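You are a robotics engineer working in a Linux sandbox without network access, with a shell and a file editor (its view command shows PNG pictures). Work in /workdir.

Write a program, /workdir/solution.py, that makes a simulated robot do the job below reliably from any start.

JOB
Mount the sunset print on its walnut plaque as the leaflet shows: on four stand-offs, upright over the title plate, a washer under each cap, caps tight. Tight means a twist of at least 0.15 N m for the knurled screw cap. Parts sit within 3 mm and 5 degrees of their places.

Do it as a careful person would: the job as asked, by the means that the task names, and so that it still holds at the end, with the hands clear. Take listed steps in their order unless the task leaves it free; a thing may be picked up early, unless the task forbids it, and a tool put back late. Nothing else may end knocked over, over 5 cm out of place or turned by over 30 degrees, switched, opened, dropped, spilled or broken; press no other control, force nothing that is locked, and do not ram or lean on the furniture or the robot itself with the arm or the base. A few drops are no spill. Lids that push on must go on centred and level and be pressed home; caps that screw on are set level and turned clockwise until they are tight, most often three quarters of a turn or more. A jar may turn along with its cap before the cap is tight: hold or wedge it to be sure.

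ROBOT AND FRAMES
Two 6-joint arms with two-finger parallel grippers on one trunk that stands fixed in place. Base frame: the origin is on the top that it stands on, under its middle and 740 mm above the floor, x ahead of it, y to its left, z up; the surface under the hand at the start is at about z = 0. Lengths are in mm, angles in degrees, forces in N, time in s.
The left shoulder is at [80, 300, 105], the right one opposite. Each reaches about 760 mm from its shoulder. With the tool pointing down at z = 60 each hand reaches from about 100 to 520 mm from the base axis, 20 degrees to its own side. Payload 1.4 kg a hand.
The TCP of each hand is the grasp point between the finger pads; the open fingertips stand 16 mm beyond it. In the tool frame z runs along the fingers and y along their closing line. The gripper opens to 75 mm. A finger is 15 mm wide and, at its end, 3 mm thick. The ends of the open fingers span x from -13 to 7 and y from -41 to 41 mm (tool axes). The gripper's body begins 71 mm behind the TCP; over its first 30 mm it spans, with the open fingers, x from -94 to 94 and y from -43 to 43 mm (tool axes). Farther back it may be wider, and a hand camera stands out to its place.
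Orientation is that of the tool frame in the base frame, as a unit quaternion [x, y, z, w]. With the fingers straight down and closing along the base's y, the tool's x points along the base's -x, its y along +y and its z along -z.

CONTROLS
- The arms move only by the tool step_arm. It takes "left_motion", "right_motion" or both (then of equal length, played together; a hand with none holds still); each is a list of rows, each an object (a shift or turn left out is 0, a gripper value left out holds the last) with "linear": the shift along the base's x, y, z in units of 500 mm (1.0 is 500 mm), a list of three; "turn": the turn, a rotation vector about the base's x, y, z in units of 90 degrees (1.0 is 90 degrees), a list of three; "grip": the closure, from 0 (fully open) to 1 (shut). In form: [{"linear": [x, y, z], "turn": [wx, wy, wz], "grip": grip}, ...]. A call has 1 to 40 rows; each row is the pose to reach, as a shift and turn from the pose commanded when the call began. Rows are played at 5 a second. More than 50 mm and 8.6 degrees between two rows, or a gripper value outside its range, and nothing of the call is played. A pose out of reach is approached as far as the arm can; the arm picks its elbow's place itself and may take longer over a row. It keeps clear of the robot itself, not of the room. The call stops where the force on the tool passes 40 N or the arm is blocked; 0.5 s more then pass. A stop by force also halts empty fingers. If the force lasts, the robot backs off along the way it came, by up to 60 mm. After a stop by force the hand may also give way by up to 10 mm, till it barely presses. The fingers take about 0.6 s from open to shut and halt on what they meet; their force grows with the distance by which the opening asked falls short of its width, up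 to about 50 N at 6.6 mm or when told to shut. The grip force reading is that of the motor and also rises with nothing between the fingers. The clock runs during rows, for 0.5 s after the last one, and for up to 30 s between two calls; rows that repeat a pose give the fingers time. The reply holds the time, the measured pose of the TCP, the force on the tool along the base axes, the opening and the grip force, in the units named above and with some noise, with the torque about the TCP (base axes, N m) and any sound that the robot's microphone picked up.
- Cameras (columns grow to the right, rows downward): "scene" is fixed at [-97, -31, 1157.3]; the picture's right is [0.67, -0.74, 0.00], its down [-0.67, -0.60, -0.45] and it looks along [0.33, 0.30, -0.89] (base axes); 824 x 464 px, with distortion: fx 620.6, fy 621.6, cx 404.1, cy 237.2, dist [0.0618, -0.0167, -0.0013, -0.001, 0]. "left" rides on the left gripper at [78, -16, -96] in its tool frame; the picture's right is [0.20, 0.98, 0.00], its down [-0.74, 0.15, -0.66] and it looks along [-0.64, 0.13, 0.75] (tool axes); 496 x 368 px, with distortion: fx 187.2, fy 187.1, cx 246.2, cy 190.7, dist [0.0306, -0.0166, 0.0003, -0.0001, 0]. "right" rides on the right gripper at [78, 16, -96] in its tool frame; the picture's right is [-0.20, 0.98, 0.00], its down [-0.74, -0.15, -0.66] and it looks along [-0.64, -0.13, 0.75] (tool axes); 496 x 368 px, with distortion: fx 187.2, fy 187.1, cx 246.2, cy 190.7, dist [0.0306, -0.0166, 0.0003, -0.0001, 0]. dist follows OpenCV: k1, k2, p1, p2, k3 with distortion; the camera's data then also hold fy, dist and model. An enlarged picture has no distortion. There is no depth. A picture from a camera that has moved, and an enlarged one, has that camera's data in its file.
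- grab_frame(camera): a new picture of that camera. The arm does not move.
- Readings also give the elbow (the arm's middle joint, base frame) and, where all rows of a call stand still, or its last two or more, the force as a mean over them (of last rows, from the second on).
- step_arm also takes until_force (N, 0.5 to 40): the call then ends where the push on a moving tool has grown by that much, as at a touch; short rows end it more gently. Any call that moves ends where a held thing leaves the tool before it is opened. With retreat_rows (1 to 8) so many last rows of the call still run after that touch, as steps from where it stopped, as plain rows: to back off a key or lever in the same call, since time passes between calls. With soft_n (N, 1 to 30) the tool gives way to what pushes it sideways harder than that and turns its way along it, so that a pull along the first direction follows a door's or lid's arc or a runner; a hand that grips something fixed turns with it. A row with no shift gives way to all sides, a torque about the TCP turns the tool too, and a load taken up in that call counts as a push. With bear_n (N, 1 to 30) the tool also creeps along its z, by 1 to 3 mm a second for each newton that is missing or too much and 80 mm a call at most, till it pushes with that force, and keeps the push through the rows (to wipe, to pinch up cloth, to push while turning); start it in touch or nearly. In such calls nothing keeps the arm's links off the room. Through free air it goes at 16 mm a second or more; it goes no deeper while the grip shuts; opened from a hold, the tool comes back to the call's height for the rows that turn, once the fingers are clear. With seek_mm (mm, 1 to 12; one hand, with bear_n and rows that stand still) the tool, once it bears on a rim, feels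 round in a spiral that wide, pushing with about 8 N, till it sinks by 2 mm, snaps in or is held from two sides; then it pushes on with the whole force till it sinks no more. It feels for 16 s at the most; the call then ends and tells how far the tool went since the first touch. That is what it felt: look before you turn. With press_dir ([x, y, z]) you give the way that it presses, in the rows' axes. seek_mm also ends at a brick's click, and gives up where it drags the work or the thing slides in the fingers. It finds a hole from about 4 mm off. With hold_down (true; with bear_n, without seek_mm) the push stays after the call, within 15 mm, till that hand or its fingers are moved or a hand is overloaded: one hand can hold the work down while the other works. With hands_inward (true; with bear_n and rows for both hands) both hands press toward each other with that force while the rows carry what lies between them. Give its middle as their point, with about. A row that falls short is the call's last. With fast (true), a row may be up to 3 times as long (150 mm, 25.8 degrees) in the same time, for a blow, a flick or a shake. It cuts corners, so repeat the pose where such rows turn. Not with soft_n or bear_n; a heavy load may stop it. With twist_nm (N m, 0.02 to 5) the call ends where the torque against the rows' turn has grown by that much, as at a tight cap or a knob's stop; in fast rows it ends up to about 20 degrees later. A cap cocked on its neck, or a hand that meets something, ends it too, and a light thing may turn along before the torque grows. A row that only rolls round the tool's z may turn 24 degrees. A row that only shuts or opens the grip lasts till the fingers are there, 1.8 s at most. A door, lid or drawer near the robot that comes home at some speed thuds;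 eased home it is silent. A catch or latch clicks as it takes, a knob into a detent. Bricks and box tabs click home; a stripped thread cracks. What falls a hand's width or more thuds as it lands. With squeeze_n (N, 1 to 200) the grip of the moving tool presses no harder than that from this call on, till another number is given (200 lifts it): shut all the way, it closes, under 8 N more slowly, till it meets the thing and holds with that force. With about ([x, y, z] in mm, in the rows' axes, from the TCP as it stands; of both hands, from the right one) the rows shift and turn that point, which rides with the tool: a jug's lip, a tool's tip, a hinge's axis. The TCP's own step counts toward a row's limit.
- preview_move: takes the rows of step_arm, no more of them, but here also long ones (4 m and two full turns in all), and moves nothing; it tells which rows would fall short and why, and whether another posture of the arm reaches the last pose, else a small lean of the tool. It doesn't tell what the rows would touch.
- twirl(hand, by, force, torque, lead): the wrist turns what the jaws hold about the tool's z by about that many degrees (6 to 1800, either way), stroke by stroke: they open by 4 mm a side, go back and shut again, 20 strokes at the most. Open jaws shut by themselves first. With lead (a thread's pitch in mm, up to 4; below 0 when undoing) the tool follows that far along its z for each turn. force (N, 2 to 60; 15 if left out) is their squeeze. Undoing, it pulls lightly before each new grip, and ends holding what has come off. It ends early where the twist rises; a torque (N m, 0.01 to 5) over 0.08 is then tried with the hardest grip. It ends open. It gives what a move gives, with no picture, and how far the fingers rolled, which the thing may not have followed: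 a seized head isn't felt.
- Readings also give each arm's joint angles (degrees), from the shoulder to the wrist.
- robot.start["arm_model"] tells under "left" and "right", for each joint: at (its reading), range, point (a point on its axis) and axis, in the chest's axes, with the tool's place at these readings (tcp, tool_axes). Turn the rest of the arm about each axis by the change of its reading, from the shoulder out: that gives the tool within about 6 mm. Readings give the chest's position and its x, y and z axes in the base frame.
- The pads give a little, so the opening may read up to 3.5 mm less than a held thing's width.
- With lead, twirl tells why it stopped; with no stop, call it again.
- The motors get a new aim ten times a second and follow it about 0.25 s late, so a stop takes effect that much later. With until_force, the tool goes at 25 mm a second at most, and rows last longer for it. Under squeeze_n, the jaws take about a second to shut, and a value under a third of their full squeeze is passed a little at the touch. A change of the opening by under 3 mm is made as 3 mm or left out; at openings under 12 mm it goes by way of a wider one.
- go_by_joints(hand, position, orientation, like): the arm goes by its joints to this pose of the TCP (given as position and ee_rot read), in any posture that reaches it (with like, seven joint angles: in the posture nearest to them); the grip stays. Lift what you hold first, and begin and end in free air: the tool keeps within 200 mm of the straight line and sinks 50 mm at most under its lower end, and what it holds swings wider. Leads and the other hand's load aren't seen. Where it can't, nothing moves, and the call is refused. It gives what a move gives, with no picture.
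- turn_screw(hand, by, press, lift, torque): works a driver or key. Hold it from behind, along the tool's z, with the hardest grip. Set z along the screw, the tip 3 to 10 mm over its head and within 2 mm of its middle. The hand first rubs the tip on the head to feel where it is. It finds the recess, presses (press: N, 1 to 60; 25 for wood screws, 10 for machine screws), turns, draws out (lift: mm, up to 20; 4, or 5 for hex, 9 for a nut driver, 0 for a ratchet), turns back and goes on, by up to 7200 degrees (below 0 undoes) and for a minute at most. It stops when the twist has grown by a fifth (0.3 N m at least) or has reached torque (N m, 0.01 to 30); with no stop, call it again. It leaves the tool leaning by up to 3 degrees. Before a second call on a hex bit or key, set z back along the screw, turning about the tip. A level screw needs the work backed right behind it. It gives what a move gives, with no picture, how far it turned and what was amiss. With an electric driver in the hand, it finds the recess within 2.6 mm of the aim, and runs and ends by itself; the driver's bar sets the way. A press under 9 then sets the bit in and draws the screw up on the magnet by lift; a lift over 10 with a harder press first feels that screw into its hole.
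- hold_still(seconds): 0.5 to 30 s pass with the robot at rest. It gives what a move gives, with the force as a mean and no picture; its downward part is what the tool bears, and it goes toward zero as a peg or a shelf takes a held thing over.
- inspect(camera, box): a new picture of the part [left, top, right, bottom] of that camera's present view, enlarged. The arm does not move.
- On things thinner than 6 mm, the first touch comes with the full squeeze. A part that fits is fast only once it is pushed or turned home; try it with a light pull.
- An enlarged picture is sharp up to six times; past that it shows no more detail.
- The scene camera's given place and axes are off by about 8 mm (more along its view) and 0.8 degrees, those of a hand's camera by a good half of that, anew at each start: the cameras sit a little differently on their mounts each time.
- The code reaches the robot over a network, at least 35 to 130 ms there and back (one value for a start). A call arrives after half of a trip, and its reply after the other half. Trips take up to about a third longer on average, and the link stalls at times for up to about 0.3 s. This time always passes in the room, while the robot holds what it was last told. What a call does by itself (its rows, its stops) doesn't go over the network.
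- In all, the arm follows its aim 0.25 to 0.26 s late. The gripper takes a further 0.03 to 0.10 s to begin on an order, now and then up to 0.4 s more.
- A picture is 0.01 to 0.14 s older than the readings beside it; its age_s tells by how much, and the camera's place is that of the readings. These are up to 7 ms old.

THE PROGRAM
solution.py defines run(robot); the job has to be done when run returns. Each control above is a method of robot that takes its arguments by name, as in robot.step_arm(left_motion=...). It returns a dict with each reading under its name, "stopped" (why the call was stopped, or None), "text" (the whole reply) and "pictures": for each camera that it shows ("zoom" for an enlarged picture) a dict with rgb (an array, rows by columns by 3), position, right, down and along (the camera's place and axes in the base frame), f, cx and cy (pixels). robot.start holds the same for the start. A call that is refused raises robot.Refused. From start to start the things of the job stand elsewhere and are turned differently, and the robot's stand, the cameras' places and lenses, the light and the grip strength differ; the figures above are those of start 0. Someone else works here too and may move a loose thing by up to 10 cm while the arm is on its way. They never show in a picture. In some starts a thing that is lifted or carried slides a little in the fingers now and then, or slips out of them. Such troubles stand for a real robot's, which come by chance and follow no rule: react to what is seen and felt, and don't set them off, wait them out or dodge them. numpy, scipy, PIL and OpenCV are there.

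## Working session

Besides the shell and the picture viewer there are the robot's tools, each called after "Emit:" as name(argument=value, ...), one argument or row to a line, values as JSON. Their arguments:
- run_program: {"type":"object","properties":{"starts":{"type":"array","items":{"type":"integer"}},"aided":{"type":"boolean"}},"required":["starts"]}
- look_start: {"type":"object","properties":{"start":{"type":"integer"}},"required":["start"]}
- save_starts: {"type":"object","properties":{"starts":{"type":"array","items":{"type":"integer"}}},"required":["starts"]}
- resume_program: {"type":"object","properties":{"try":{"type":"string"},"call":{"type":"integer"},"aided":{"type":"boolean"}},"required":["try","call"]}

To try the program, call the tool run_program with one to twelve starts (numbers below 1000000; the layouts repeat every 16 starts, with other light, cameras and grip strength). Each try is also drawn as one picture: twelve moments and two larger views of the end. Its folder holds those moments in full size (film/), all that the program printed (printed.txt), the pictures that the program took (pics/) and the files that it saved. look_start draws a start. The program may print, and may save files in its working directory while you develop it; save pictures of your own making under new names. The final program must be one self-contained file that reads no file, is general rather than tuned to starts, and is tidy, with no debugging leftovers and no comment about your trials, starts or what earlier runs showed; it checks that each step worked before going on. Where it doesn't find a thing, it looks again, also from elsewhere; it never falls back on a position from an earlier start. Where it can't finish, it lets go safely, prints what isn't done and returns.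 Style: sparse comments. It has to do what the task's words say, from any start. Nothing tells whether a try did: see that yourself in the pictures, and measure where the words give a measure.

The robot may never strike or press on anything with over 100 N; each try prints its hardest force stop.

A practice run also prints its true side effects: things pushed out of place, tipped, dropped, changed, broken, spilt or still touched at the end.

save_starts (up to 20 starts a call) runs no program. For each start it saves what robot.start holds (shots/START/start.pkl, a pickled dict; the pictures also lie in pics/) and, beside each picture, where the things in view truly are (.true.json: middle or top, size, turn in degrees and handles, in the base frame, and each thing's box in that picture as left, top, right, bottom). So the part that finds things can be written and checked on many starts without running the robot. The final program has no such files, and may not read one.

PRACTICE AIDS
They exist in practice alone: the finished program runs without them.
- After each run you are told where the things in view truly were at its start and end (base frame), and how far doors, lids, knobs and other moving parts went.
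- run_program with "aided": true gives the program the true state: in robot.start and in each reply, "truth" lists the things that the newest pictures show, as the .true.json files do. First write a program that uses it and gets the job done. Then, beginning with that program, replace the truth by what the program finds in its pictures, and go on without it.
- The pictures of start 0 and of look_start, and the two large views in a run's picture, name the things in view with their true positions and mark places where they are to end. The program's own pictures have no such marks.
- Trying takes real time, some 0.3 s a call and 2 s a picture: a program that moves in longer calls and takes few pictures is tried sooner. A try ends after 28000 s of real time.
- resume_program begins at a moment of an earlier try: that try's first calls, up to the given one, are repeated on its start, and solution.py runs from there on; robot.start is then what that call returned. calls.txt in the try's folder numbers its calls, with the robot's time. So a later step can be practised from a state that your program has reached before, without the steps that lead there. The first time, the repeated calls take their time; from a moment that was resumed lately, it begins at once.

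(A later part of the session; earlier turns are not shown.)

```bash
cd /workdir && cat src/find.py src/parts.py src/room.py
```

```text
class Map:
    """A grid over the table."""

    def __init__(self, step, x=(-40, 760), y=(-800, 1200)):
        self.step, self.origin = step, vec(x[0], y[0])
        self.xy = np.stack(np.meshgrid(np.arange(*x, step), np.arange(*y, step), indexing='ij'), -1)

    def seen(self, view, z):
        """The picture laid on the level z, and how well each cell is seen."""
        P = np.dstack([self.xy, np.full(self.xy.shape[:2], z)])
        px, way = view.project(P), unit(view.T[:3, 3] - P)
        blur = max(.5, .35 * self.step * view.f[0] / 300)
        return sample(cv2.GaussianBlur(view.img, (0, 0), blur), px), view.clear(px) * soft(way[..., 2], .3, 1.) ** 2

    def evidence(self, views, z, tests):
        total, weight = np.zeros((len(tests),) + self.xy.shape[:2]), .02
        for view in views:
            c, w = self.seen(view, z)
            total += [(2 * test(c) - 1) * w for test in tests]
            weight = weight + w
        return dict(zip(tests, (total / weight).astype(np.float32)))

    def read(self, values, P):
        at = (P[..., :2] - self.origin) / self.step
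        return ndimage.map_coordinates(values, np.moveaxis(at, -1, 0), order=1, mode='nearest')


def within(P, size, grow=0.):
    return (np.abs(P[..., :2]) < size[:2] + grow).all(-1)


def plaque_pattern(P, mounted):
    inner, title = within(P, PLAQUE, -6), within(P - (0, -74.7, 0), vec(40., 9.))
    sheet = within(P - SEAT, PRINT, 4) & mounted
    return {is_walnut: inner * ~title * ~sheet - 1. * (within(P, PLAQUE, 26) & ~within(P, PLAQUE, 8)),
            is_sky: 4. * title + sheet * (P[..., 1] > 20), is_hills: 1. * sheet * (P[..., 1] < 0)}


def board_pattern(P):
    return {is_pine: within(P, BOARD, -6) - 1. * (within(P, BOARD, 26) & ~within(P, BOARD, 8))}


def print_pattern(P):
    inner, outer = within(P, PRINT, -5), within(P, PRINT, 24) & ~within(P, PRINT, 8)
    return {is_hills: inner * (P[..., 1] < -10) - .5 * outer, is_sky: inner * (P[..., 1] > 10) - .5 * outer,
            is_table: .4 * outer}


def overlay(values, kernel):
    return cv2.filter2D(values, -1, kernel.astype(np.float32), borderType=cv2.BORDER_CONSTANT)


def matches(views, pattern, z, yaws=None, count=3):
    """The likeliest places (x, y, yaw) of a pattern of colours, with their scores."""
    grid, patch = Map(8), Map(8, (-184, 185), (-184, 185))
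    P = np.dstack([patch.xy, 0 * patch.xy[..., 0]])
    maps = grid.evidence(views, z, list(pattern(P)))
    yaws, scores = np.arange(-180, 180, 8) if yaws is None else yaws, []
    for yaw in yaws:
        kernels = pattern(P @ rz(yaw))
        scores.append(sum(1.6 * overlay(maps[t], k) - .6 * overlay(np.abs(maps[t]), np.abs(k)) for t, k in kernels.items())
                      / sum(np.abs(k).sum() for k in kernels.values()))
    scores, out = np.array(scores), []
    for _ in range(count):
        k, i, j = np.unravel_index(scores.argmax(), scores.shape)
        out.append((vec(*grid.xy[i, j], yaws[k]), scores[k, i, j]))
        near = np.linalg.norm(grid.xy - grid.xy[i, j], axis=-1) < 70
        scores[(np.abs(wrap(yaws - yaws[k])) < 50)[:, None, None] & near] = -1
    return out


class Thing:
    """A large flat thing whose place the belief keeps."""

    def __init__(self, belief, model, pattern, z, top):
        self.belief, self.model, self.pattern, self.z, self.top = belief, model, pattern, z, top
        self.at, self.known = belief.add(np.zeros(3), np.ones(3)), False

    def pose(self, x=None):
        px, py, yaw = (self.belief.x if x is None else x)[self.at]
        return pose(rz(yaw), (px, py, self.z))

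    def measure(self, view, close=None):
        """Fits the thing in this picture and an enlarged one from the same place, beginning where it is believed to be."""
        source, belief = view.source, self.belief
        source.place(view)
        eye, T0 = view.T, self.pose()

        def appears(x):
            return eye @ inv(source.camera(view, x)) @ self.pose(x)

        J = belief.slope(lambda x: gap(appears(x), T0), np.r_[source.at, self.at], belief.x)[1]
        play = J[:, source.at] * source.PLAY ** 2 @ J[:, source.at].T
        cov = J @ belief.P @ J.T + play
        wide = 2.5 * Fit(T0, cov).spread(vec(80., 60., 0.)) * view.f[0] / max(eye[2, 3] - self.top, .6 * np.linalg.norm(gap(eye, T0)[:3]))
        fit = track([view], self.model, T0, cov, [r for r in (32, 20, 12, 7) if r < 1.6 * wide] + [4, 2])
        if close is not None:
            close.T = view.T
            fit = track([view, close], self.model, T0, cov, (5, 3, 2), fit.T)
        fit.view, fit.appears, fit.play = view, appears, play
        return fit

    def shown(self, view):
        """How many points of its edges this picture should show, those seen aslant counting less."""
        rim = app(self.pose(), np.concatenate([e.P for e in self.model(app(inv(self.pose()), view.T[:3, 3]), None)]))
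        return (view.clear(view.project(rim)) * unit(view.T[:3, 3] - rim)[:, 2]).sum()

    def accept(self, fit, gate=40.):
        blur = np.linalg.inv(fit.info + 1e-6 * np.eye(6))
        surprise = self.belief.learn(lambda x: gap(fit.appears(x), fit.T) - blur @ fit.pull,
                                     np.r_[fit.view.source.at, self.at], blur + fit.play, gate)
        return surprise < gate

    def watch(self, view, close=None, share=.55):
        """Learns from this picture if it shows the thing. Gives the fit, placed anew, or None."""
        fit = self.measure(view, close)
        if fit.hits() < 30 or fit.share() < share or not self.accept(fit):
            return None
        before = view.T
        view.source.place(view)
        fit.T = view.T @ inv(before) @ fit.T
        return fit

    def find(self, views):
        """Searches these pictures for the thing. Once known, it is not expected to have turned far."""
        belief, best = self.belief, None
        saved, yaw = (belief.x.copy(), belief.P.copy()), belief.x[self.at[2]]
        for view in views:
            view.source.place(view)
        for place, score in matches(views, self.pattern, self.top, np.arange(-44, 45, 8) + yaw if self.known else None):
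            if score < .25:
                break
            belief.reset(self.at, place, (15., 15., 8.))
            for view in sorted(views, key=self.shown, reverse=True)[:2]:
                fit = self.measure(view)
                fit.worth = fit.hits() * fit.share() ** 2 * score
                sure = fit.share() > .6 and fit.hits() > 50 and fit.spread(vec(80., 60., 0.)) < 4
                if sure and (best is None or fit.worth > best[0].worth):
                    best = fit, place
        if best:
            belief.reset(self.at, best[1], (40., 40., 20.))
        if best is None or not self.accept(best[0]):
            belief.x, belief.P = saved
            return False
        self.known = True
        for view in views:
            if view is not best[0].view:
                self.watch(view)
        return True


def face_edge(a, b):
    return soft(np.linalg.norm(np.log((a + 10.) / (b + 10.)), axis=-1), .08, .25) * soft(is_table(a), .9, .5)


def hole_edge(a, b):
    return differ(a, b) * soft(light(b) - light(a), .05, .3)


def flank_edge(a, b):
    return soft(np.linalg.norm(np.log((a + 10.) / (b + 10.)), axis=-1), .03, .14)


def black_edge(a, b):
    return soft(light(b) - light(a), .04, .25) * soft(a.max(-1), 125, 100)


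class Kind:
    """A round part. Its frame has z along the axis and the origin in its middle."""

    def __init__(self, name, radius, height, hole, face=None):
        self.name, self.radius, self.height, self.hole, self.face = name, radius, height, hole, face

    def model(self, eye, view):
        out, half = [], self.height / 2
        rim, dark = circle(48), self is WASHER
        toward = rim @ eye - self.radius > 0
        for end in (1, -1):
            closed = self.face is not None and end > 0
            radius, z = self.face if closed else (self.radius, half)
            shown = end * eye[2] > half
            e = Edges(radius * rim + (0, 0, end * z), end * np.cross(UP, rim) * (1 if shown else -1),
                      black_edge if dark else face_edge if abs(eye[2]) < 60 or shown else flank_edge, 0., .5)
            if not shown:
                e.D = -e.D * np.sign((np.cross(e.D, eye - e.P) @ UP) * -end)[:, None]
            out.append(e if shown and not dark else e.only(~toward if shown else toward))
            if shown and not closed:
                out.append(Edges(self.hole * circle(20) + (0, 0, end * half), end * np.cross(UP, circle(20)),
                                 flank_edge if dark else hole_edge, 0., .5))
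        if np.hypot(*eye[:2]) > 2 * self.radius and not dark:
            low, high = vec(0, 0, 1.5 - half), vec(0, 0, half - (1.5 if self.face is None else 3.))
            out += [line(a, b, flank_edge, 1.5, r=self.radius, sigma=.5) for a, b in ((low, high), (high, low))]
        return out

    def hull(self, grow=0.):
        return np.concatenate([(self.radius + grow) * circle(12) + (0, 0, s * (self.height / 2 + grow)) for s in (-1, 1)])

    def level(self, axis):
        """How high the middle lies over its support."""
        return abs(axis[2]) * self.height / 2 + self.radius * math.sqrt(max(0., 1 - axis[2] ** 2))


BARREL, WASHER, CAP = Kind('barrel', 10.5, 19., 3.5), Kind('washer', 10.5, 3., 3.25), Kind('cap', 11., 12., 3., (10.2, 5.4))


def along(axis, p):
    """A pose at p with its z along this axis."""
    turn = np.cross(UP, axis)
    angle = math.degrees(math.atan2(np.linalg.norm(turn), axis[2]))
    return pose(rotv(angle * unit(turn + (1e-9, 0, 0))), p)


def examine(view, px, ground, kinds):
    """Tries the ways in which a part could lie at this pixel. Gives the best fit, with its kind."""
    def attempt(kind, tilt, bearing, mm, deg):
        axis = rz(bearing) @ ry(tilt) @ UP
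        z = ground + kind.level(axis)
        face = axis * math.copysign(kind.height / 2, axis[2]) * (tilt != 90)
        T = along(axis, view.on_plane(px, z + face[2]) - face)
        zoom = view.f[0] / np.linalg.norm(T[:3, 3] - view.T[:3, 3])
        fit = track([view], kind.model, T, doubt((4., 4., mm), deg), (3.5 * zoom, 1.6 * zoom, 4, 2.5))
        fit.kind, fit.worth = kind, fit.share() * soft(fit.hits(), 10, 40) - .03 * (tilt > 0)
        return fit

    fits = [attempt(kind, 0, 0, 1., 1.5) for kind in kinds]
    if max(f.worth for f in fits) < .85:
        for kind in kinds:
            fits += [attempt(kind, 25, bearing, 1.5, 8.) for bearing in range(0, 360, 60)]
            if kind is not WASHER:
                fits += [attempt(kind, 90, b, 1., (1.5, 1.5, 15.)) for b in range(0, 360 if kind is CAP else 180, 23)]
            if kind is CAP:
                fits.append(attempt(kind, 180, 0, 1., 1.5))
    return sorted(fits, key=lambda f: -f.worth)


def band(values, step, inner, outer):
    """Means over a ring round every cell."""
    n = int(outer / step) + 1
    r = step * np.hypot(*np.mgrid[-n:n + 1, -n:n + 1])
    kernel = (soft(r, outer + step / 2, outer - step / 2) * soft(r, inner - step / 2, inner + step / 2)).astype(np.float32)
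    return cv2.filter2D(values.astype(np.float32), -1, kernel / kernel.sum())


def discs(view, z=17., middle=None, span=360.):
    """Round tops of a part's size in a picture: kind, pixel and score of each."""
    step = 1.5
    x, y = view.T[:2, 3] if middle is None else middle[:2]
    grid = Map(step, (x - span, x + span), (y - span, y + span))
    c, weight = grid.seen(view, z)
    shown = weight > .03
    whole = (band(shown, step, -9, 9.) > .97) & (band(shown, step, 13., 19.) > .6)
    steel, black, lit = is_steel(c), is_black(c), light(c)

    def around(values):
        return band(values * shown, step, 13.5, 19.) / np.maximum(band(shown, step, 13.5, 19.), .1)

    hole = band(lit, step, 5., 8.5) - band(lit, step, -9, 2.2)
    ground = np.maximum.reduce([is_table(c), is_pine(c), is_walnut(c), is_hills(c)])
    scores = (band(steel, step, 4.5, 9.) - around(steel)) * soft(around(ground), .3, .7), \
        (band(black, step, 4.5, 9.) - around(black)) * soft(around(ground), .2, .6)
    out = []
    for dark, score in enumerate(scores):
        score = cv2.GaussianBlur(score, (0, 0), .8) * whole
        for i, j in zip(*np.nonzero((score > .35) & (score == ndimage.maximum_filter(score, 15)))):
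            near = hole[max(i - 2, 0):i + 3, max(j - 2, 0):j + 3].max()
            kind = WASHER if dark else BARREL if near > .25 else CAP
            out.append((kind, view.project(vec(*grid.xy[i, j], z)), score[i, j], weight[i, j], near))
    return out


def rounds(view, top, span):
    """Pixels where a close picture shows a round outline of a part's size, the clearest first."""
    grid = Map(1, (top[0] - span, top[0] + span), (top[1] - span, top[1] + span))
    c, weight = grid.seen(view, top[2])
    c, score = np.log(c + 10.), 0.
    for d in circle(24):
        (a, seen), (b, _) = ((np.roll(c, shift, (0, 1)), np.roll(weight, shift, (0, 1)))
                             for shift in (np.round(-r * d[:2]).astype(int) for r in (8.3, 12.2)))
        score = score + soft(np.linalg.norm(a - b, axis=-1), .05, .22) * (seen > 0) / 24
    score = cv2.GaussianBlur(score * (weight > 0), (0, 0), .8)[12:-12, 12:-12]
    peaks = np.argwhere((score > .45) & (score == ndimage.maximum_filter(score, 11)))
    return [view.project(vec(*grid.xy[i + 12, j + 12], top[2])) for i, j in sorted(peaks, key=lambda at: -score[tuple(at)])]


@functools.cache
def hand_points(sign, width):
    """Balls (x, y, z, radius) that stand for the camera, the wrist and the hand, in the tool frame."""
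    side = 16. * sign
    out = [(76, side, -114, 18), (80, side, -100, 16), (-44, 0, -125, 35), (-44, 0, -166, 36)]
    out += [(x, side * (x + 20) / 100, -122, 9) for x in (5, 25, 45)]
    out += [(x, y, z, 14) for x in (-79, -56, -33, -10) for y in (-31, 0, 31) for z in (-80, -92)]
    for z, far, thick in ((16, -5, 2.5), (8, -14.5, 3), (0, -20, 4.2), (-15, -30, 6.5), (-30, -40, 12), (-45, -50, 18),
                          (-62, -62, 26)):
        out += [(x, s * (width / 2 + y), z, 0) for x in np.linspace(far, 7 - .06 * z, 3 if z > -20 else 5)
                for y in (0, thick) for s in (-1, 1)]
    return vec(*out)


@functools.cache
def hand_faces(width):
    return [ConvexHull(hull).equations for hull in hand_hulls(width)]


def arm_points(arm, path, width, hold=None):
    """For each of these joint angles: balls on the hand and forearm, how far the hand is from its own arm, the tool's pose."""
    hand, errors = hand_points(arm.chain.sign, round(width)), arm.belief.x[arm.at]
    if hold:
        hand = np.r_[hand, np.pad(hold.points(), ((0, 0), (0, 1)))]
    F = np.array([arm.chain.frames(q + errors[3:9]) for q in path])
    F[..., :3, 3] += errors[:3]
    P = hand[:, :3] @ F[:, 6, :3, :3].transpose(0, 2, 1) + F[:, 6, None, :3, 3]
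    base, shoulder, elbow, wrist = np.moveaxis(F[:, :4, None, :3, 3], 1, 0)

    def off(P, a, b):
        s = np.clip(((P - a) * (b - a)).sum(-1) / ((b - a) ** 2).sum(-1), 0, 1)
        return np.linalg.norm(P - a - s[..., None] * (b - a), axis=-1)

    own = np.minimum(off(P, shoulder, elbow) - 47, off(P, base - 105 * UP, base - 30 * UP) - 45) - hand[:, 3]
    own = np.minimum(own.min(1), off(P[:, :2], wrist, elbow + 60 * F[:, 2, None, :3, 2]).min(1) - 52)
    P = np.concatenate([P, wrist + (elbow - wrist) * np.linspace(0, .75, 4)[:, None]], 1)
    return np.dstack([P, np.broadcast_to(np.r_[hand[:, 3], 44, 38, 38, 38], P.shape[:2])]), own, F[:, 6]


def arm_hulls(arm):
    """Convex sets of points round the links, the hand and the camera."""
    errors, tool = arm.belief.x[arm.at], arm.tool()
    joints = [F[:3, 3] + errors[:3] for F in arm.chain.frames(arm.q + errors[3:9])]
    wrist, lens = app(tool, (-44., 0., -120.)), (tool @ arm.lens())[:3, 3]
    links = [(joints[0] - 80 * UP, joints[1], 48), (*joints[1:3], 48), (*joints[2:4], 46), (joints[3], joints[4], 42),
             (joints[4], wrist, 36), (wrist, lens, 12), (lens, lens, 24)]
    ball = unit(vec(*(d for d in itertools.product((-1, 0, 1), repeat=3) if any(d))))
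    return arm.hulls() + [np.r_[a + r * ball, b + r * ball] for a, b, r in links]


class Room:
    """What the arms must keep clear of."""
    TRUNK, CLUTTER = (0., 0., 48., 900.), 32.
    HAND = (-5., 0., -5., 35.), (-40., 0., -70., 72.), (-44., 0., -150., 45.), (70., 0., -108., 40.)

    def __init__(self):
        self.grid, self.explained = Map(8), False
        self.blocks, self.posts, self.balls = [], [], []

    def chart(self, views):
        """Where the top is bare, where things stand on it, and where it ends at the wall and the leaflets."""
        grid, bare = self.grid, 0
        for view in views:
            view.source.place(view)
            c, weight = grid.seen(view, 0.)
            bare = bare + np.array([weight * is_table(c), weight])
        x, y = grid.xy[..., 0], grid.xy[..., 1]
        bare = ndimage.binary_opening((bare[0] > .3 * bare[1]) & (bare[1] > .002), np.ones((2, 2)))
        self.wall = y[0][bare[(x[:, 0] > 80) & (x[:, 0] < 640)].sum(0) > 6].max()
        for T, size, _ in self.blocks:
            self.explained |= within(app(inv(T), np.dstack([grid.xy, 0 * x])), size, 30)
        for px, py, r, top in self.posts:
            self.explained |= np.hypot(x - px, y - py) < r + 18 + top / 3 * (top < 100)
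        bare |= self.explained
        tall = ndimage.binary_opening(~bare, np.ones((9, 9)), border_value=1) & (x > 400) & (y < self.wall - 30)
        self.fronts = ndimage.minimum_filter1d(np.where(tall, x, 720.).min(0), 5)
        self.open = ndimage.distance_transform_edt(bare | ~ndimage.binary_opening(~bare, np.ones((2, 2)))) * grid.step - 8

    def front(self, y):
        return np.interp(y, self.grid.xy[0, :, 1], self.fronts)

    def distance(self, P):
        """How far each ball is from the nearest thing; tall things count as 12 mm nearer."""
        x, y, z, r = np.moveaxis(P, -1, 0)
        d = np.minimum(self.wall - y, (self.front(y) + z / 2 - x) * .89) - 12
        d = np.minimum(d, np.maximum(self.grid.read(self.open, P), z - self.CLUTTER))
        for T, size, low in self.blocks:
            out = np.abs(app(inv(T), P[..., :3])[..., :2]) - size[:2]
            out = np.concatenate([out, np.maximum(z - size[2], low - z)[..., None]], -1)
            d = np.minimum(d, np.linalg.norm(np.maximum(out, 0), axis=-1) + np.minimum(out.max(-1), 0))
        for px, py, radius, top in [self.TRUNK, *self.posts]:
            side, over = np.hypot(x - px, y - py) - radius - 12 * (top > 100), z - top
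            d = np.minimum(d, np.hypot(np.maximum(side, 0), np.maximum(over, 0)) + np.minimum(np.maximum(side, over), 0))
        for *centre, radius in self.balls:
            d = np.minimum(d, np.linalg.norm(P[..., :3] - centre, axis=-1) - radius - 12)
        return d - r

    def clearance(self, arm, path, width, hold=None):
        """The least distance kept at each of these joint angles. Only the fingers may come down to the table."""
        P, own, tools = arm_points(arm, path, width, hold)
        d = np.minimum(self.distance(P), np.where(P[..., 3] > 0, P[..., 2] - P[..., 3], 8 * P[..., 2] + 8))
        d = np.minimum(d.min(1), own)
        pins = vec(*((x, y, top - low) for x, y, r, top in self.posts if r < 5 for low in (2, 9, 16)))
        if len(pins):
            pins = (pins - tools[:, None, :3, 3]) @ tools[:, :3, :3]
            for faces in hand_faces(round(width)) + ([ConvexHull(hold.points()).equations] if hold else []):
                d = np.minimum(d, (pins @ faces[:, :3].T + faces[:, 3]).max(2).min(1) - 3)
        return d

    def passes(self, arm, path, width, margin):
        """Whether a path in the joints keeps the margin, or near its ends what they keep."""
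        dense = np.concatenate([np.linspace(a, b, int(np.abs(a - b).max() / 2) + 2) for a, b in zip(path, path[1:])])
        d = self.clearance(arm, dense, width, arm.hold)
        tips = np.array([arm.chain.fk(q)[:3, 3] for q in dense])
        need = [min(d[i], margin) - 1 + .15 * np.linalg.norm(tips - tips[i], axis=1) for i in (0, -1)]
        return d[-1] > 0 and (d >= np.minimum(np.minimum(*need), margin)).all()

    def route(self, arm, start, goal, width, margin=12.):
        """A clear path in the joints, or None."""
        def raised(q, by):
            return [q for q in [leaning(arm, shifted(arm.tool(q), by * UP))] if q is not None]

        def tucked(q):
            return [vec(q[0], 8., 84., 78., .5 * q[4], q[5])]

        choices = [([], []), (raised(start, 45), []), ([], raised(goal, 45)), (raised(start, 45), raised(goal, 45)),
                   (raised(start, 90), raised(goal, 90))]
        choices += [(a + tucked(start), tucked(goal) + b) for a, b in choices[3:]]
        for a, b in choices:
            if self.passes(arm, [start, *a, *b, goal], width, margin):
                return [*a, *b, goal]
        rng = np.random.default_rng(0)
        for _ in range(60):
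            a, b = choices[rng.integers(len(choices))]
            via = (start + goal) / 2 + rng.normal(0, 1, 6) * (15, 15, 20, 20, 25, 25) - (0, 10, 0, 0, 0, 0)
            if arm.chain.room(via) > 2 and self.passes(arm, [start, *a[:1], via, *b[:1], goal], width, margin):
                return [*a[:1], via, *b[:1], goal]
        return None


def leaning(arm, T, room=2.5):
    """Joint angles for this pose, the fingers swung outward as far as that takes."""
    across = np.cross(unit((T[:3, 3] - arm.chain.base) * [1, 1, 0]), UP)
    for lean in range(0, 49, 4):
        q = arm.solve(pose(rotv(lean * across) @ T[:3, :3], T[:3, 3]))
        if arm.chain.room(q) > room:
            return q
    return None
```

```bash
cd /workdir && cat src/scene.py src/hands.py
```

```text
class Overhead:
    """The fixed camera."""
    PLAY = np.r_[[.05] * 3, [.003] * 3]

    def __init__(self, robot, belief, arms):
        self.robot, self.belief, self.arms = robot, belief, arms
        self.at = belief.add(np.zeros(6), np.r_[[9.] * 3, [.8] * 3])
        self.given = View(robot.start['pictures']['scene'])

    def camera(self, view=None, x=None):
        return moved(self.given.T, (self.belief.x if x is None else x)[self.at])

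    def place(self, view):
        view.T = self.camera()

    def picture(self, name, **args):
        pic, = getattr(self.robot, name)(camera='scene', **args)['pictures'].values()
        view = View(pic, self.given.gain)
        view.source = self
        self.place(view)
        return view.covered([hull for arm in self.arms for hull in arm_hulls(arm)])

    def look(self):
        return self.picture('grab_frame')

    def zoom(self, point, span):
        return self.picture('inspect', box=self.given.box(app(inv(self.camera()), point), span))


class Part:
    """A small part as last seen: its middle, and how often and how well it has shown as each kind."""

    def __init__(self, middle):
        self.middle, self.votes, self.weight, self.axis, self.snags = middle, {}, 0., UP, 0

    @property
    def kind(self):
        return max(self.votes, key=self.votes.get)

    def post(self):
        leans = abs(self.axis[2]) < .97
        return *self.middle[:2], 11. + 3 * leans, self.middle[2] + max(self.kind.height / 2, 11 * leans)


class Scene:
    """Both arms, and what they have seen."""

    def __init__(self, robot):
        self.robot, self.belief, self.room = robot, Belief(), Room()
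        self.left, self.right = self.arms = [Arm(robot, side, self.belief) for side in ('left', 'right')]
        self.overhead = Overhead(robot, self.belief, self.arms)
        self.plaque = Thing(self.belief, self.plaque_model, self.plaque_pattern, 0., PLAQUE[2])
        self.board = Thing(self.belief, board_model, board_pattern, 0., BOARD[2])
        self.print = Thing(self.belief, print_model, print_pattern, PRINT[2], PRINT[2])
        self.things = [self.plaque, self.board, self.print]
        self.stack, self.mounted, self.rest = [PLAQUE[2]] * 4, None, None
        self.parts, self.views, self.parked = [], {arm: [arm.wide] for arm in self.arms}, set()
        self.searches = 0
        self.chart()

    def plaque_model(self, eye, view):
        return plaque_model(eye, view, self.stack, self.mounted)

    def plaque_pattern(self, P):
        return plaque_pattern(P, self.mounted is not None)

    def other(self, arm):
        return self.right if arm is self.left else self.left

    def holder(self):
        return next((arm for arm in self.arms if arm.hold), None)

    def stud(self, k):
        return app(self.plaque.pose(), STUDS[k])

    def pins(self):
        return app(self.board.pose(), [(x, y, 0.) for x in (-78, -26, 26, 78) for y in (-58, 58)])

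    def stacks(self):
        """The posts that the parts on the studs make."""
        return [(*self.stud(k)[:2], 11., z) for k, z in enumerate(self.stack) if z > PLAQUE[2]]

    def furnish(self, arm=None, spare=None, idle=True):
        """Tells the room what stands in it, but for what stands at the spare place."""
        blocks, posts = [], [(*a.chain.base[:2], 50., 450.) for a in self.arms if a is not arm]
        if self.plaque.known:
            blocks.append((self.plaque.pose(), PLAQUE, -1.))
            posts += [(*self.stud(k)[:2], 3., STUDS[k, 2]) for k in range(4)] + self.stacks()
        if self.mounted is not None:
            blocks.append((self.plaque.pose() @ self.mounted, PRINT - UP, -1.))
        if self.board.known:
            blocks.append((self.board.pose(), BOARD, -1.))
            posts += [(*p[:2], 3., 21.) for p in self.pins()]
        if self.rest is not None:
            blocks.append((self.rest, REST + (3., 3., 0.), -1.))
        if self.print.known and self.print in self.things:
            blocks.append((self.print.pose(), PRINT, -1.))
        posts += [part.post() for part in self.parts]
        others = [other for other in self.arms if idle and arm not in (None, other)]
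        self.room.balls = [p for other in others for p in arm_points(other, [other.q], other.width)[0][0][::-1][:4]]
        self.room.balls += [(*app(other.tool(), p[:3]), p[3]) for other in others for p in Room.HAND]
        self.room.blocks = blocks
        self.room.posts = [p for p in posts if spare is None or math.dist(p[:2], spare[:2]) > 5]

    def chart(self):
        self.furnish()
        self.room.chart([view for views in self.views.values() for view in views])

    def support(self, p):
        """The height of what lies under this point."""
        self.furnish()
        return max([size[2] for T, size, _ in self.room.blocks if within(app(inv(T), p), size)], default=0.)

    def strain(self, arm, tools, width, least=1.):
        """A cost for coming near to joint limits and things in these poses; infinite if they can't be taken."""
        path = []
        for T in tools:
            path.append(arm.solve(T))
            if arm.chain.room(path[-1]) < 3:
                return np.inf
        room, clear = min(map(arm.chain.room, path)), self.room.clearance(arm, path, width).min()
        return np.inf if clear < least else (max(0., 9 - room) / 5) ** 2 + (max(0., 7 - clear) / 4) ** 2

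    def travel(self, arm, goal, width=None):
        width = arm.width if width is None else width
        self.furnish(arm)
        path = None if goal is None else self.room.route(arm, arm.q, goal, max(width, arm.width))
        if path is None:
            raise Setback('no clear path')
        self.parked.discard(arm)
        arm.follow(path, **({} if arm.hold else {'grip': width}))

    def park(self, arm):
        """Folds the arm away to its own side."""
        away = -arm.chain.sign
        for bearing in (75., 50., 25., 0.) * (arm not in self.parked):
            goal = vec(bearing * away, -10., 98., 80., 0., 60. * away)
            self.furnish(arm)
            if self.room.clearance(arm, [goal], arm.width, arm.hold)[0] > 20 * (bearing > 0):
                self.travel(arm, goal)
                self.parked.add(arm)
                break

    def survey(self, arm, bearings=(5, -25, -55, 0, 32, 60), reach=330):
        """Sweeps the hand's camera over the table, from the middle outward as far as the wall allows."""
        away, views = -arm.chain.sign, []
        for bearing in bearings:
            if bearing:
                bearing *= away
                goal = leaning(arm, pose(down(bearing - 90 * away, -25), rz(bearing) @ vec(reach, 0, 40) + arm.chain.base))
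                self.furnish(arm)
                if goal is None or self.room.clearance(arm, [goal], 0.)[0] < 12:
                    continue
                self.travel(arm, goal, 0.)
                views.append(arm.look())
            if bearing * away >= 0 and len(views) > 1:
                self.take_in(arm, views)
        self.take_in(arm, views)
        self.list_parts(views)
        self.chart()

    def search(self, arms=None):
        """Surveys the table again, each time from other places."""
        self.searches += 1
        print('search', self.searches)  #D
        aside, reach = ((0, 330), (12, 270), (-12, 390))[self.searches % 3]
        for arm in arms or self.arms:
            self.park(self.other(arm))
            self.survey(arm, [bearing + aside for bearing in (5, -25, -55, 32, 60)], reach)

    def find_plaque(self, arm):
        if not self.plaque.find([self.overhead.look(), arm.wide]):
            self.search([a for a in self.arms if not isinstance(a.hold, Sheet)])

    def recover(self):
        """Lifts the hands clear after a setback, and looks for a part that has left the fingers."""
        for arm in self.arms:
            lost = isinstance(arm.hold, Hold) and arm.width < arm.hold.kind.radius
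            if lost:
                arm.hold = None
            if arm not in self.parked and arm.tool()[2, 3] < 70:
                if not arm.hold and arm.width > 5:
                    arm.grip(max(arm.width, OPEN), 3)
                arm.follow([leaning(arm, shifted(arm.tool(), h * UP), 0.) for h in (10, 20, 35)], 12.)
            if lost:
                self.search([arm])

    def take_in(self, arm, views):
        fresh = [view for view in views if view not in self.views[arm]]
        if len(self.views[arm]) == 1:
            arm.find_fingers(self.views[arm] + views)
        self.views[arm] += fresh
        for thing in self.things:
            if thing.known:
                for view in sorted(fresh, key=thing.shown, reverse=True):
                    self.follow(thing, view)
            elif fresh:
                thing.find(views)
        self.chart()

    def follow(self, thing, view, close=None):
        """Learns from a picture where a thing lies, also if it has been moved. Gives the fit or None."""
        view.source.place(view)
        fit = thing.watch(view, close)
        if fit is None and thing.shown(view) > 45:
            before = thing.pose()  #D
            if thing.find([view]):
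                print('  found anew', thing.top, gap(thing.pose(), before))  #D
                return thing.watch(view, close)
        return fit

    def list_parts(self, views):
        """Adds the loose parts that these pictures show."""
        for view in views:
            view.source.place(view)
            view = view.covered([np.r_[r * circle(8) + (x, y, PLAQUE[2]), r * circle(8) + (x, y, z)]
                                 for x, y, r, z in self.stacks()])
            for kind, px, score, weight, _ in discs(view):
                top = view.on_plane(px, 17.)
                middle = view.on_plane(px, self.ground(kind, top) + kind.height) - UP * kind.height / 2
                on_base = any(within(middle - arm.chain.base, vec(45., 105.)) for arm in self.arms)
                if score < .7 or on_base or middle[0] > self.room.front(middle[1]) + 10:
                    continue
                part = next((p for p in self.parts if np.linalg.norm((p.middle - middle)[:2]) < 15), None)
                if part is None:
                    self.parts.append(part := Part(middle))
                part.votes[kind] = part.votes.get(kind, 0.) + score ** 4 * math.sqrt(weight)
                if weight * score > part.weight:
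                    part.middle, part.weight = middle, weight * score
        self.parts = [part for part in self.parts if max(part.votes.values()) > .2]

    def ground(self, kind, p):
        """The height at which a part would rest here."""
        pinned = kind is WASHER and self.board.known and np.linalg.norm((self.pins() - p)[:, :2], axis=1).min() < 9
        return 17. if pinned else self.support(p)


PAD, TIPS, OPEN, LEAN = vec(-1., 0., 11.), vec((5., 0., 16.), (-5., 0., 16.), (-14.6, 0., 8.)), 40., 33.


class Hold:
    """A round part in the fingers: its middle in the tool frame, and the lean of the tool that sets it upright."""
    weight = .02

    def __init__(self, kind, T):
        axis = T[:3, 2] * (-1 if kind is not CAP and T[2, 2] > 0 else 1)
        self.kind, self.middle, self.lean = kind, T[:3, 3], math.degrees(math.atan2(-axis[0], -axis[2]))
        self.taken, self.snags = self.pose(), 0

    def pose(self):
        return pose(down(0, self.lean).T, self.middle)

    def points(self):
        return app(self.pose(), self.kind.hull())

    def foot(self):
        return app(self.pose(), (0., 0., -self.kind.height / 2))

    def tool(self, foot, yaw, lean=None):
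        """The tool's pose that puts the part's foot here."""
        R = down(yaw, self.lean if lean is None else lean)
        return pose(R, foot - R @ self.foot())

    def measure(self, arm, view):
        """Finds in a picture how the part sits in the fingers."""
        arm.place(view)
        view = view.bare().covered(arm.hulls(), .2)
        view.T = arm.lens()
        for loose in (1., 3.):
            fit = track([view], self.kind.model, self.taken, doubt(vec(2.5, 1., 1.) * loose, vec(.5, .7 * loose ** 2, .5)),
                        (14 * loose, 14, 7, 3, 2), self.pose())
            if fit.share() > .6:
                now = Hold(self.kind, fit.T)
                self.middle, self.lean = now.middle, now.lean
                break
        print(f'    held {fit.share():.2f}', self.middle, self.middle - self.taken[:3, 3], f'{self.lean:.1f}')  #D


def grasps(part, ground):
    """Tool poses that would hold a part by its flanks, each with a cost."""
    upright, flat = abs(part.axis[2]) > .985, part.kind is WASHER
    tilt = math.degrees(math.acos(np.clip(part.axis[2], -1, 1)))
    for k, yaw in enumerate(np.arange(0., 360., 15.) if upright else heading(part.axis) + vec(0., 180.)):
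        match = [] if upright or tilt > LEAN + 4 else [tilt if k else -tilt]
        for lean in [0., 12., -12., 22., -22., LEAN, -LEAN] + match:
            R = down(yaw, lean)
            p = part.middle + part.axis * (part.axis[2] > .5) * (not flat) - R @ PAD
            lift = max(0., ground + (.2 if flat else 2.5) - (TIPS @ R.T + p)[:, 2].min())
            for extra in (0., 3.)[:2 - flat]:
                yield (lean / 24) ** 2 + ((lift + extra) / 3.5) ** 2, pose(R, p + UP * (lift + extra))


class Hardware:
    """Brings the small parts of one kind to the studs."""

    def __init__(self, scene, kind):
        self.scene, self.kind, self.studs = scene, kind, [0, 1, 2, 3]

    def step(self):
        """Does what comes next. Tells whether every stud has its part."""
        arm = self.scene.holder()
        if arm is None:
            self.pick()
            return False
        _, k, yaw = self.seating(arm, arm.hold)
        arm.hold.snags += 1
        if k is None or arm.hold.snags > 3:
            self.set_down(arm)
        else:
            self.seat(arm, k, yaw)
            self.let_go(arm)
            self.check(arm, k)
        return not self.studs

    def recover(self):
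        self.scene.recover()

    def seating(self, arm, hold):
        """The cheapest way to put a part that is held like this on a stud: cost, stud and yaw."""
        scene, best = self.scene, (np.inf, None, None)
        for k in self.studs * (abs(hold.lean) < LEAN + 4):
            top = scene.stud(k)
            scene.furnish(arm, top, idle=False)
            for yaw in range(0, 360, 15):
                tools = [hold.tool(vec(*top[:2], z), yaw) for z in (self.drop(hold, k), top[2] + 18)]
                if (q := arm.solve(tools[0])) is not None:
                    cost = .4 - .4 * math.cos(math.radians(yaw - heading(scene.plaque.pose()[:3, 3] - top)))
                    cost += (hold.lean / 24) ** 2 + abs(abs(q[5]) - 65) / 90
                    if cost < best[0]:
                        best = min(best, (cost + scene.strain(arm, tools, OPEN), k, yaw), key=lambda b: b[0])
        return best

    def drop(self, hold, k):
        """The height of the part's foot at which it is let go."""
        tips = ((TIPS - hold.foot()) @ down(0, hold.lean).T)[:, 2].min()
        under = SEAT[2] if self.kind is not BARREL else PLAQUE[2]
        return 46.5 if self.kind is CAP else max(self.scene.stack[k] + 3.5, under + 2. - tips)

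    def plan(self, parts, arms):
        """The cheapest grasp of one of these parts, counting what must follow: cost, arm, part and tool pose."""
        scene, best, seats = self.scene, (np.inf, None, None, None), {}
        for part, arm in itertools.product(parts, arms):
            for cost, T in sorted(grasps(part, scene.support(part.middle)), key=lambda g: g[0]):
                q = arm.solve(T)
                if arm.chain.room(q) < 3 or (cost := cost + np.abs(q - arm.q).max() / 150 + 3 * part.snags) > best[0]:
                    continue
                hold = Hold(self.kind, inv(T) @ along(part.axis, part.middle))
                if (key := (arm, round(hold.lean / 3))) not in seats:
                    seats[key] = min(self.seating(arm, hold)[0], 7. + max(0., abs(hold.lean) - LEAN) / 8)
                if (cost := cost + seats[key]) < best[0]:
                    scene.furnish(arm, part.middle, idle=False)
                    cost += scene.strain(arm, [shifted(T, h * UP) for h in (0, 12, 25)], OPEN)
                    best = min(best, (cost, arm, part, T), key=lambda b: b[0])
        return best

    def above(self, arm, T):
        """Joint angles from which to look at a grasp before making it."""
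        return leaning(arm, shifted(T, 45 * UP))

    def pick(self):
        scene = self.scene
        parts = [part for part in scene.parts if part.kind is self.kind and part.votes[self.kind] > .45]
        cost, arm, part, T = self.plan(parts, scene.arms)
        if part is None:
            return scene.search()
        print('pick', self.kind.name, arm.side, part.middle, f'{cost:.1f} of {len(parts)}')  #D
        part.snags += 1
        scene.park(scene.other(arm))
        for _ in range(3):
            scene.travel(arm, self.above(arm, T), OPEN)
            self.examine(arm, part)
            before, T = T, self.plan([part], [arm])[3]
            if T is None:
                raise Setback('a part cannot be grasped')
            if stride(T, before) < 30:
                break
        arm.slide(shifted(T, 22 * UP), within=2.5)
        arm.slide(T, within=1.5)
        arm.grip(0., 6, squeeze_n=20)
        print(f'  shut {arm.width:.1f}', gap(arm.tool(), T), arm.force)  #D
        if abs(arm.width + 1 - 2 * self.kind.radius) > 2.5:
            arm.grip(OPEN)
            raise Setback('the fingers missed the ' + self.kind.name)
        held = inv(arm.tool()) @ along(part.axis, part.middle)
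        arm.hold = Hold(self.kind, shifted(held, (0., -held[1, 3], 0.)))
        scene.parts.remove(part)
        arm.slide(shifted(arm.tool(), 18 * UP))
        arm.follow([self.above(arm, T)], 20.)

    def examine(self, arm, part):
        """Takes a close look at where and how a part lies."""
        scene, kind = self.scene, self.kind
        wide = arm.look()
        for thing in scene.things:
            scene.follow(thing, wide)
        close, best = arm.zoom(part.middle, 75), None
        top, ground = part.middle + UP * kind.height / 2, scene.ground(kind, part.middle)
        for px in rounds(close, top, 34)[:2] + [close.project(top)]:
            fit = examine(close, px, ground, [WASHER] if kind is WASHER else [BARREL, CAP])[0]
            best = fit if best is None or fit.worth > best.worth else best
            if best.worth > .8:
                break
        print(f'  seen {best.kind.name} {best.worth:.2f}', best.T[:3, 3] - part.middle, best.T[:3, 2])  #D
        arm.robot.stash('examine', close, T=best.T, kind=best.kind.name)  #D
        if best.worth < .62:
            scene.parts.remove(part)
            scene.list_parts([wide])
            raise Setback(f'the {kind.name} is not where it was')
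        part.middle, part.axis, part.weight = best.T[:3, 3], best.T[:3, 2], 9.
        part.votes = {best.kind: 9.}
        if best.kind is not CAP and part.axis[2] < 0:
            part.axis = -part.axis
        scene.list_parts([wide])
        if best.kind is not kind:
            raise Setback('a part is of another kind')

    def spots(self, arm):
        """Free places on the table, those handiest for the arm at the plaque first."""
        scene = self.scene
        scene.furnish()
        middle = scene.plaque.pose()[:3, 3]
        near = min(scene.arms, key=lambda a: np.linalg.norm(a.chain.base - middle))
        P = Map(16, (90, 560), (-500, 800)).xy.reshape(-1, 2)
        free = scene.room.distance(np.pad(P, ((0, 0), (0, 2))) + (0, 0, 2, 0))
        cost = sum((np.maximum(np.abs(np.linalg.norm(P - a.chain.base[:2], axis=1) - 300) - 110, 0) / 40) ** 2 for a in (near, arm))
        cost += np.linalg.norm(P - arm.tool()[:2, 3], axis=1) / 300 + np.maximum(70 - free, 0) / 10
        return P[np.argsort(cost + 99 * (free < 30))[:60:3]]

    def set_down(self, arm):
        """Stands the held part on the table as upright as can be, to take it again in a better way."""
        scene, hold, best = self.scene, arm.hold, (np.inf, None, None)
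        for n, spot in enumerate(self.spots(arm)):
            scene.furnish(arm, idle=False)
            for yaw, lean in itertools.product(range(0, 360, 30), {np.clip(hold.lean, -m, m) for m in (22., LEAN, 42.)}):
                R = down(yaw, lean)
                low = min((hold.points() @ R.T)[:, 2].min() - 1., (TIPS @ R.T)[:, 2].min() - 1.5)
                T = pose(R, vec(*(spot - (R @ hold.middle)[:2]), -low))
                if (cost := n / 6 + ((hold.lean - lean) / 14) ** 2) < best[0]:
                    cost += scene.strain(arm, [T, shifted(T, 30 * UP)], OPEN)
                    best = min(best, (cost, T, hold.lean - lean), key=lambda b: b[0])
        _, T, tilt = best
        if T is None:
            raise Setback('there is no room to set a part down')
        print('set down', app(T, hold.middle), tilt)  #D
        scene.travel(arm, self.above(arm, T))
        arm.slide(shifted(T, 12 * UP), within=2.)
        arm.slide(T, within=1.5)
        part = Part(app(arm.tool(), hold.middle))
        part.middle[2], part.votes = self.kind.height / 2, {self.kind: 9.}
        self.let_go(arm)
        scene.parts.append(part)

    def let_go(self, arm):
        arm.hold = None
        arm.grip(OPEN, 3)
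        T = arm.tool()
        arm.slide(shifted(T, 20 * UP))
        arm.follow([self.above(arm, T)], 20.)

    def sight(self, arm, k):
        """Looks at the stud and the held part. Gives the stud's top."""
        scene = self.scene
        before = scene.stud(k)
        wide, close = arm.look(), arm.zoom(before - 6 * UP, 90)
        fit = scene.follow(scene.plaque, wide, close)
        arm.robot.stash('sight', close, H=arm.hold.pose(), kind=self.kind.name, k=k, stack=list(scene.stack), mounted=scene.mounted, plaque=fit and fit.T)  #D
        if fit is None:
            scene.find_plaque(arm)
        if fit is None or np.linalg.norm(scene.stud(k) - before) > 8:
            raise Setback('the plaque is not where it was')
        arm.hold.measure(arm, close)
        top = app(fit.T, STUDS[k])
        print(f'    plaque {fit.share():.2f} {fit.hits()}', top - before, 'miss', arm.misses(arm.hold.foot()[None], top)[0])  #D
        return top

    def seat(self, arm, k, yaw):
        scene, hold = self.scene, arm.hold
        print('seat', k, yaw, f'{hold.lean:.1f}')  #D
        scene.travel(arm, arm.solve(hold.tool(scene.stud(k) + 18 * UP, yaw)))
        top = self.sight(arm, k)
        for trial in (0., 0., 1.2, -1.2):
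            arm.slide(hold.tool(top + 5 * UP, yaw), within=2.)
            for _ in range(3):
                arm.line_up(hold.foot()[None], top + rz(yaw) @ vec(trial, 0, 0), 4.5, .45)
                top = self.sight(arm, k)
                if np.linalg.norm(arm.misses(hold.foot()[None], top + rz(yaw) @ vec(trial, 0, 0))[0, :2]) < .6:
                    break
            arm.dip(hold.foot(), top[2] - 6.5)
            depth = top[2] - app(arm.tool(), hold.foot())[2]
            print(f'  dip {depth:.1f}', arm.aim - arm.q, arm.force)  #D
            if depth > (2.2 if self.kind is CAP else 3.5):
                break
            arm.dip(hold.foot(), top[2] + 5.)
        else:
            raise Setback(f'the {self.kind.name} does not go on the stud')
        if top[2] - depth > self.drop(hold, k) + 2:
            arm.slide(hold.tool(vec(*top[:2], self.drop(hold, k)), yaw), 6.)

    def check(self, arm, k):
        """Makes sure that the part has come to rest on its stud."""
        scene = self.scene
        T = pose(p=vec(*scene.stud(k)[:2], scene.stack[k] + self.kind.height / 2))
        close = arm.zoom(T[:3, 3], 75)
        fit = track([close], self.kind.model, T, doubt((1.5, 1.5, .7), 1.), (14, 7, 3, 2))
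        arm.robot.stash('check', close, T=fit.T, kind=self.kind.name)  #D
        print(f'  check {fit.share():.2f}', gap(fit.T, T))  #D
        scene.stack[k] += self.kind.height
        self.studs.remove(k)
```

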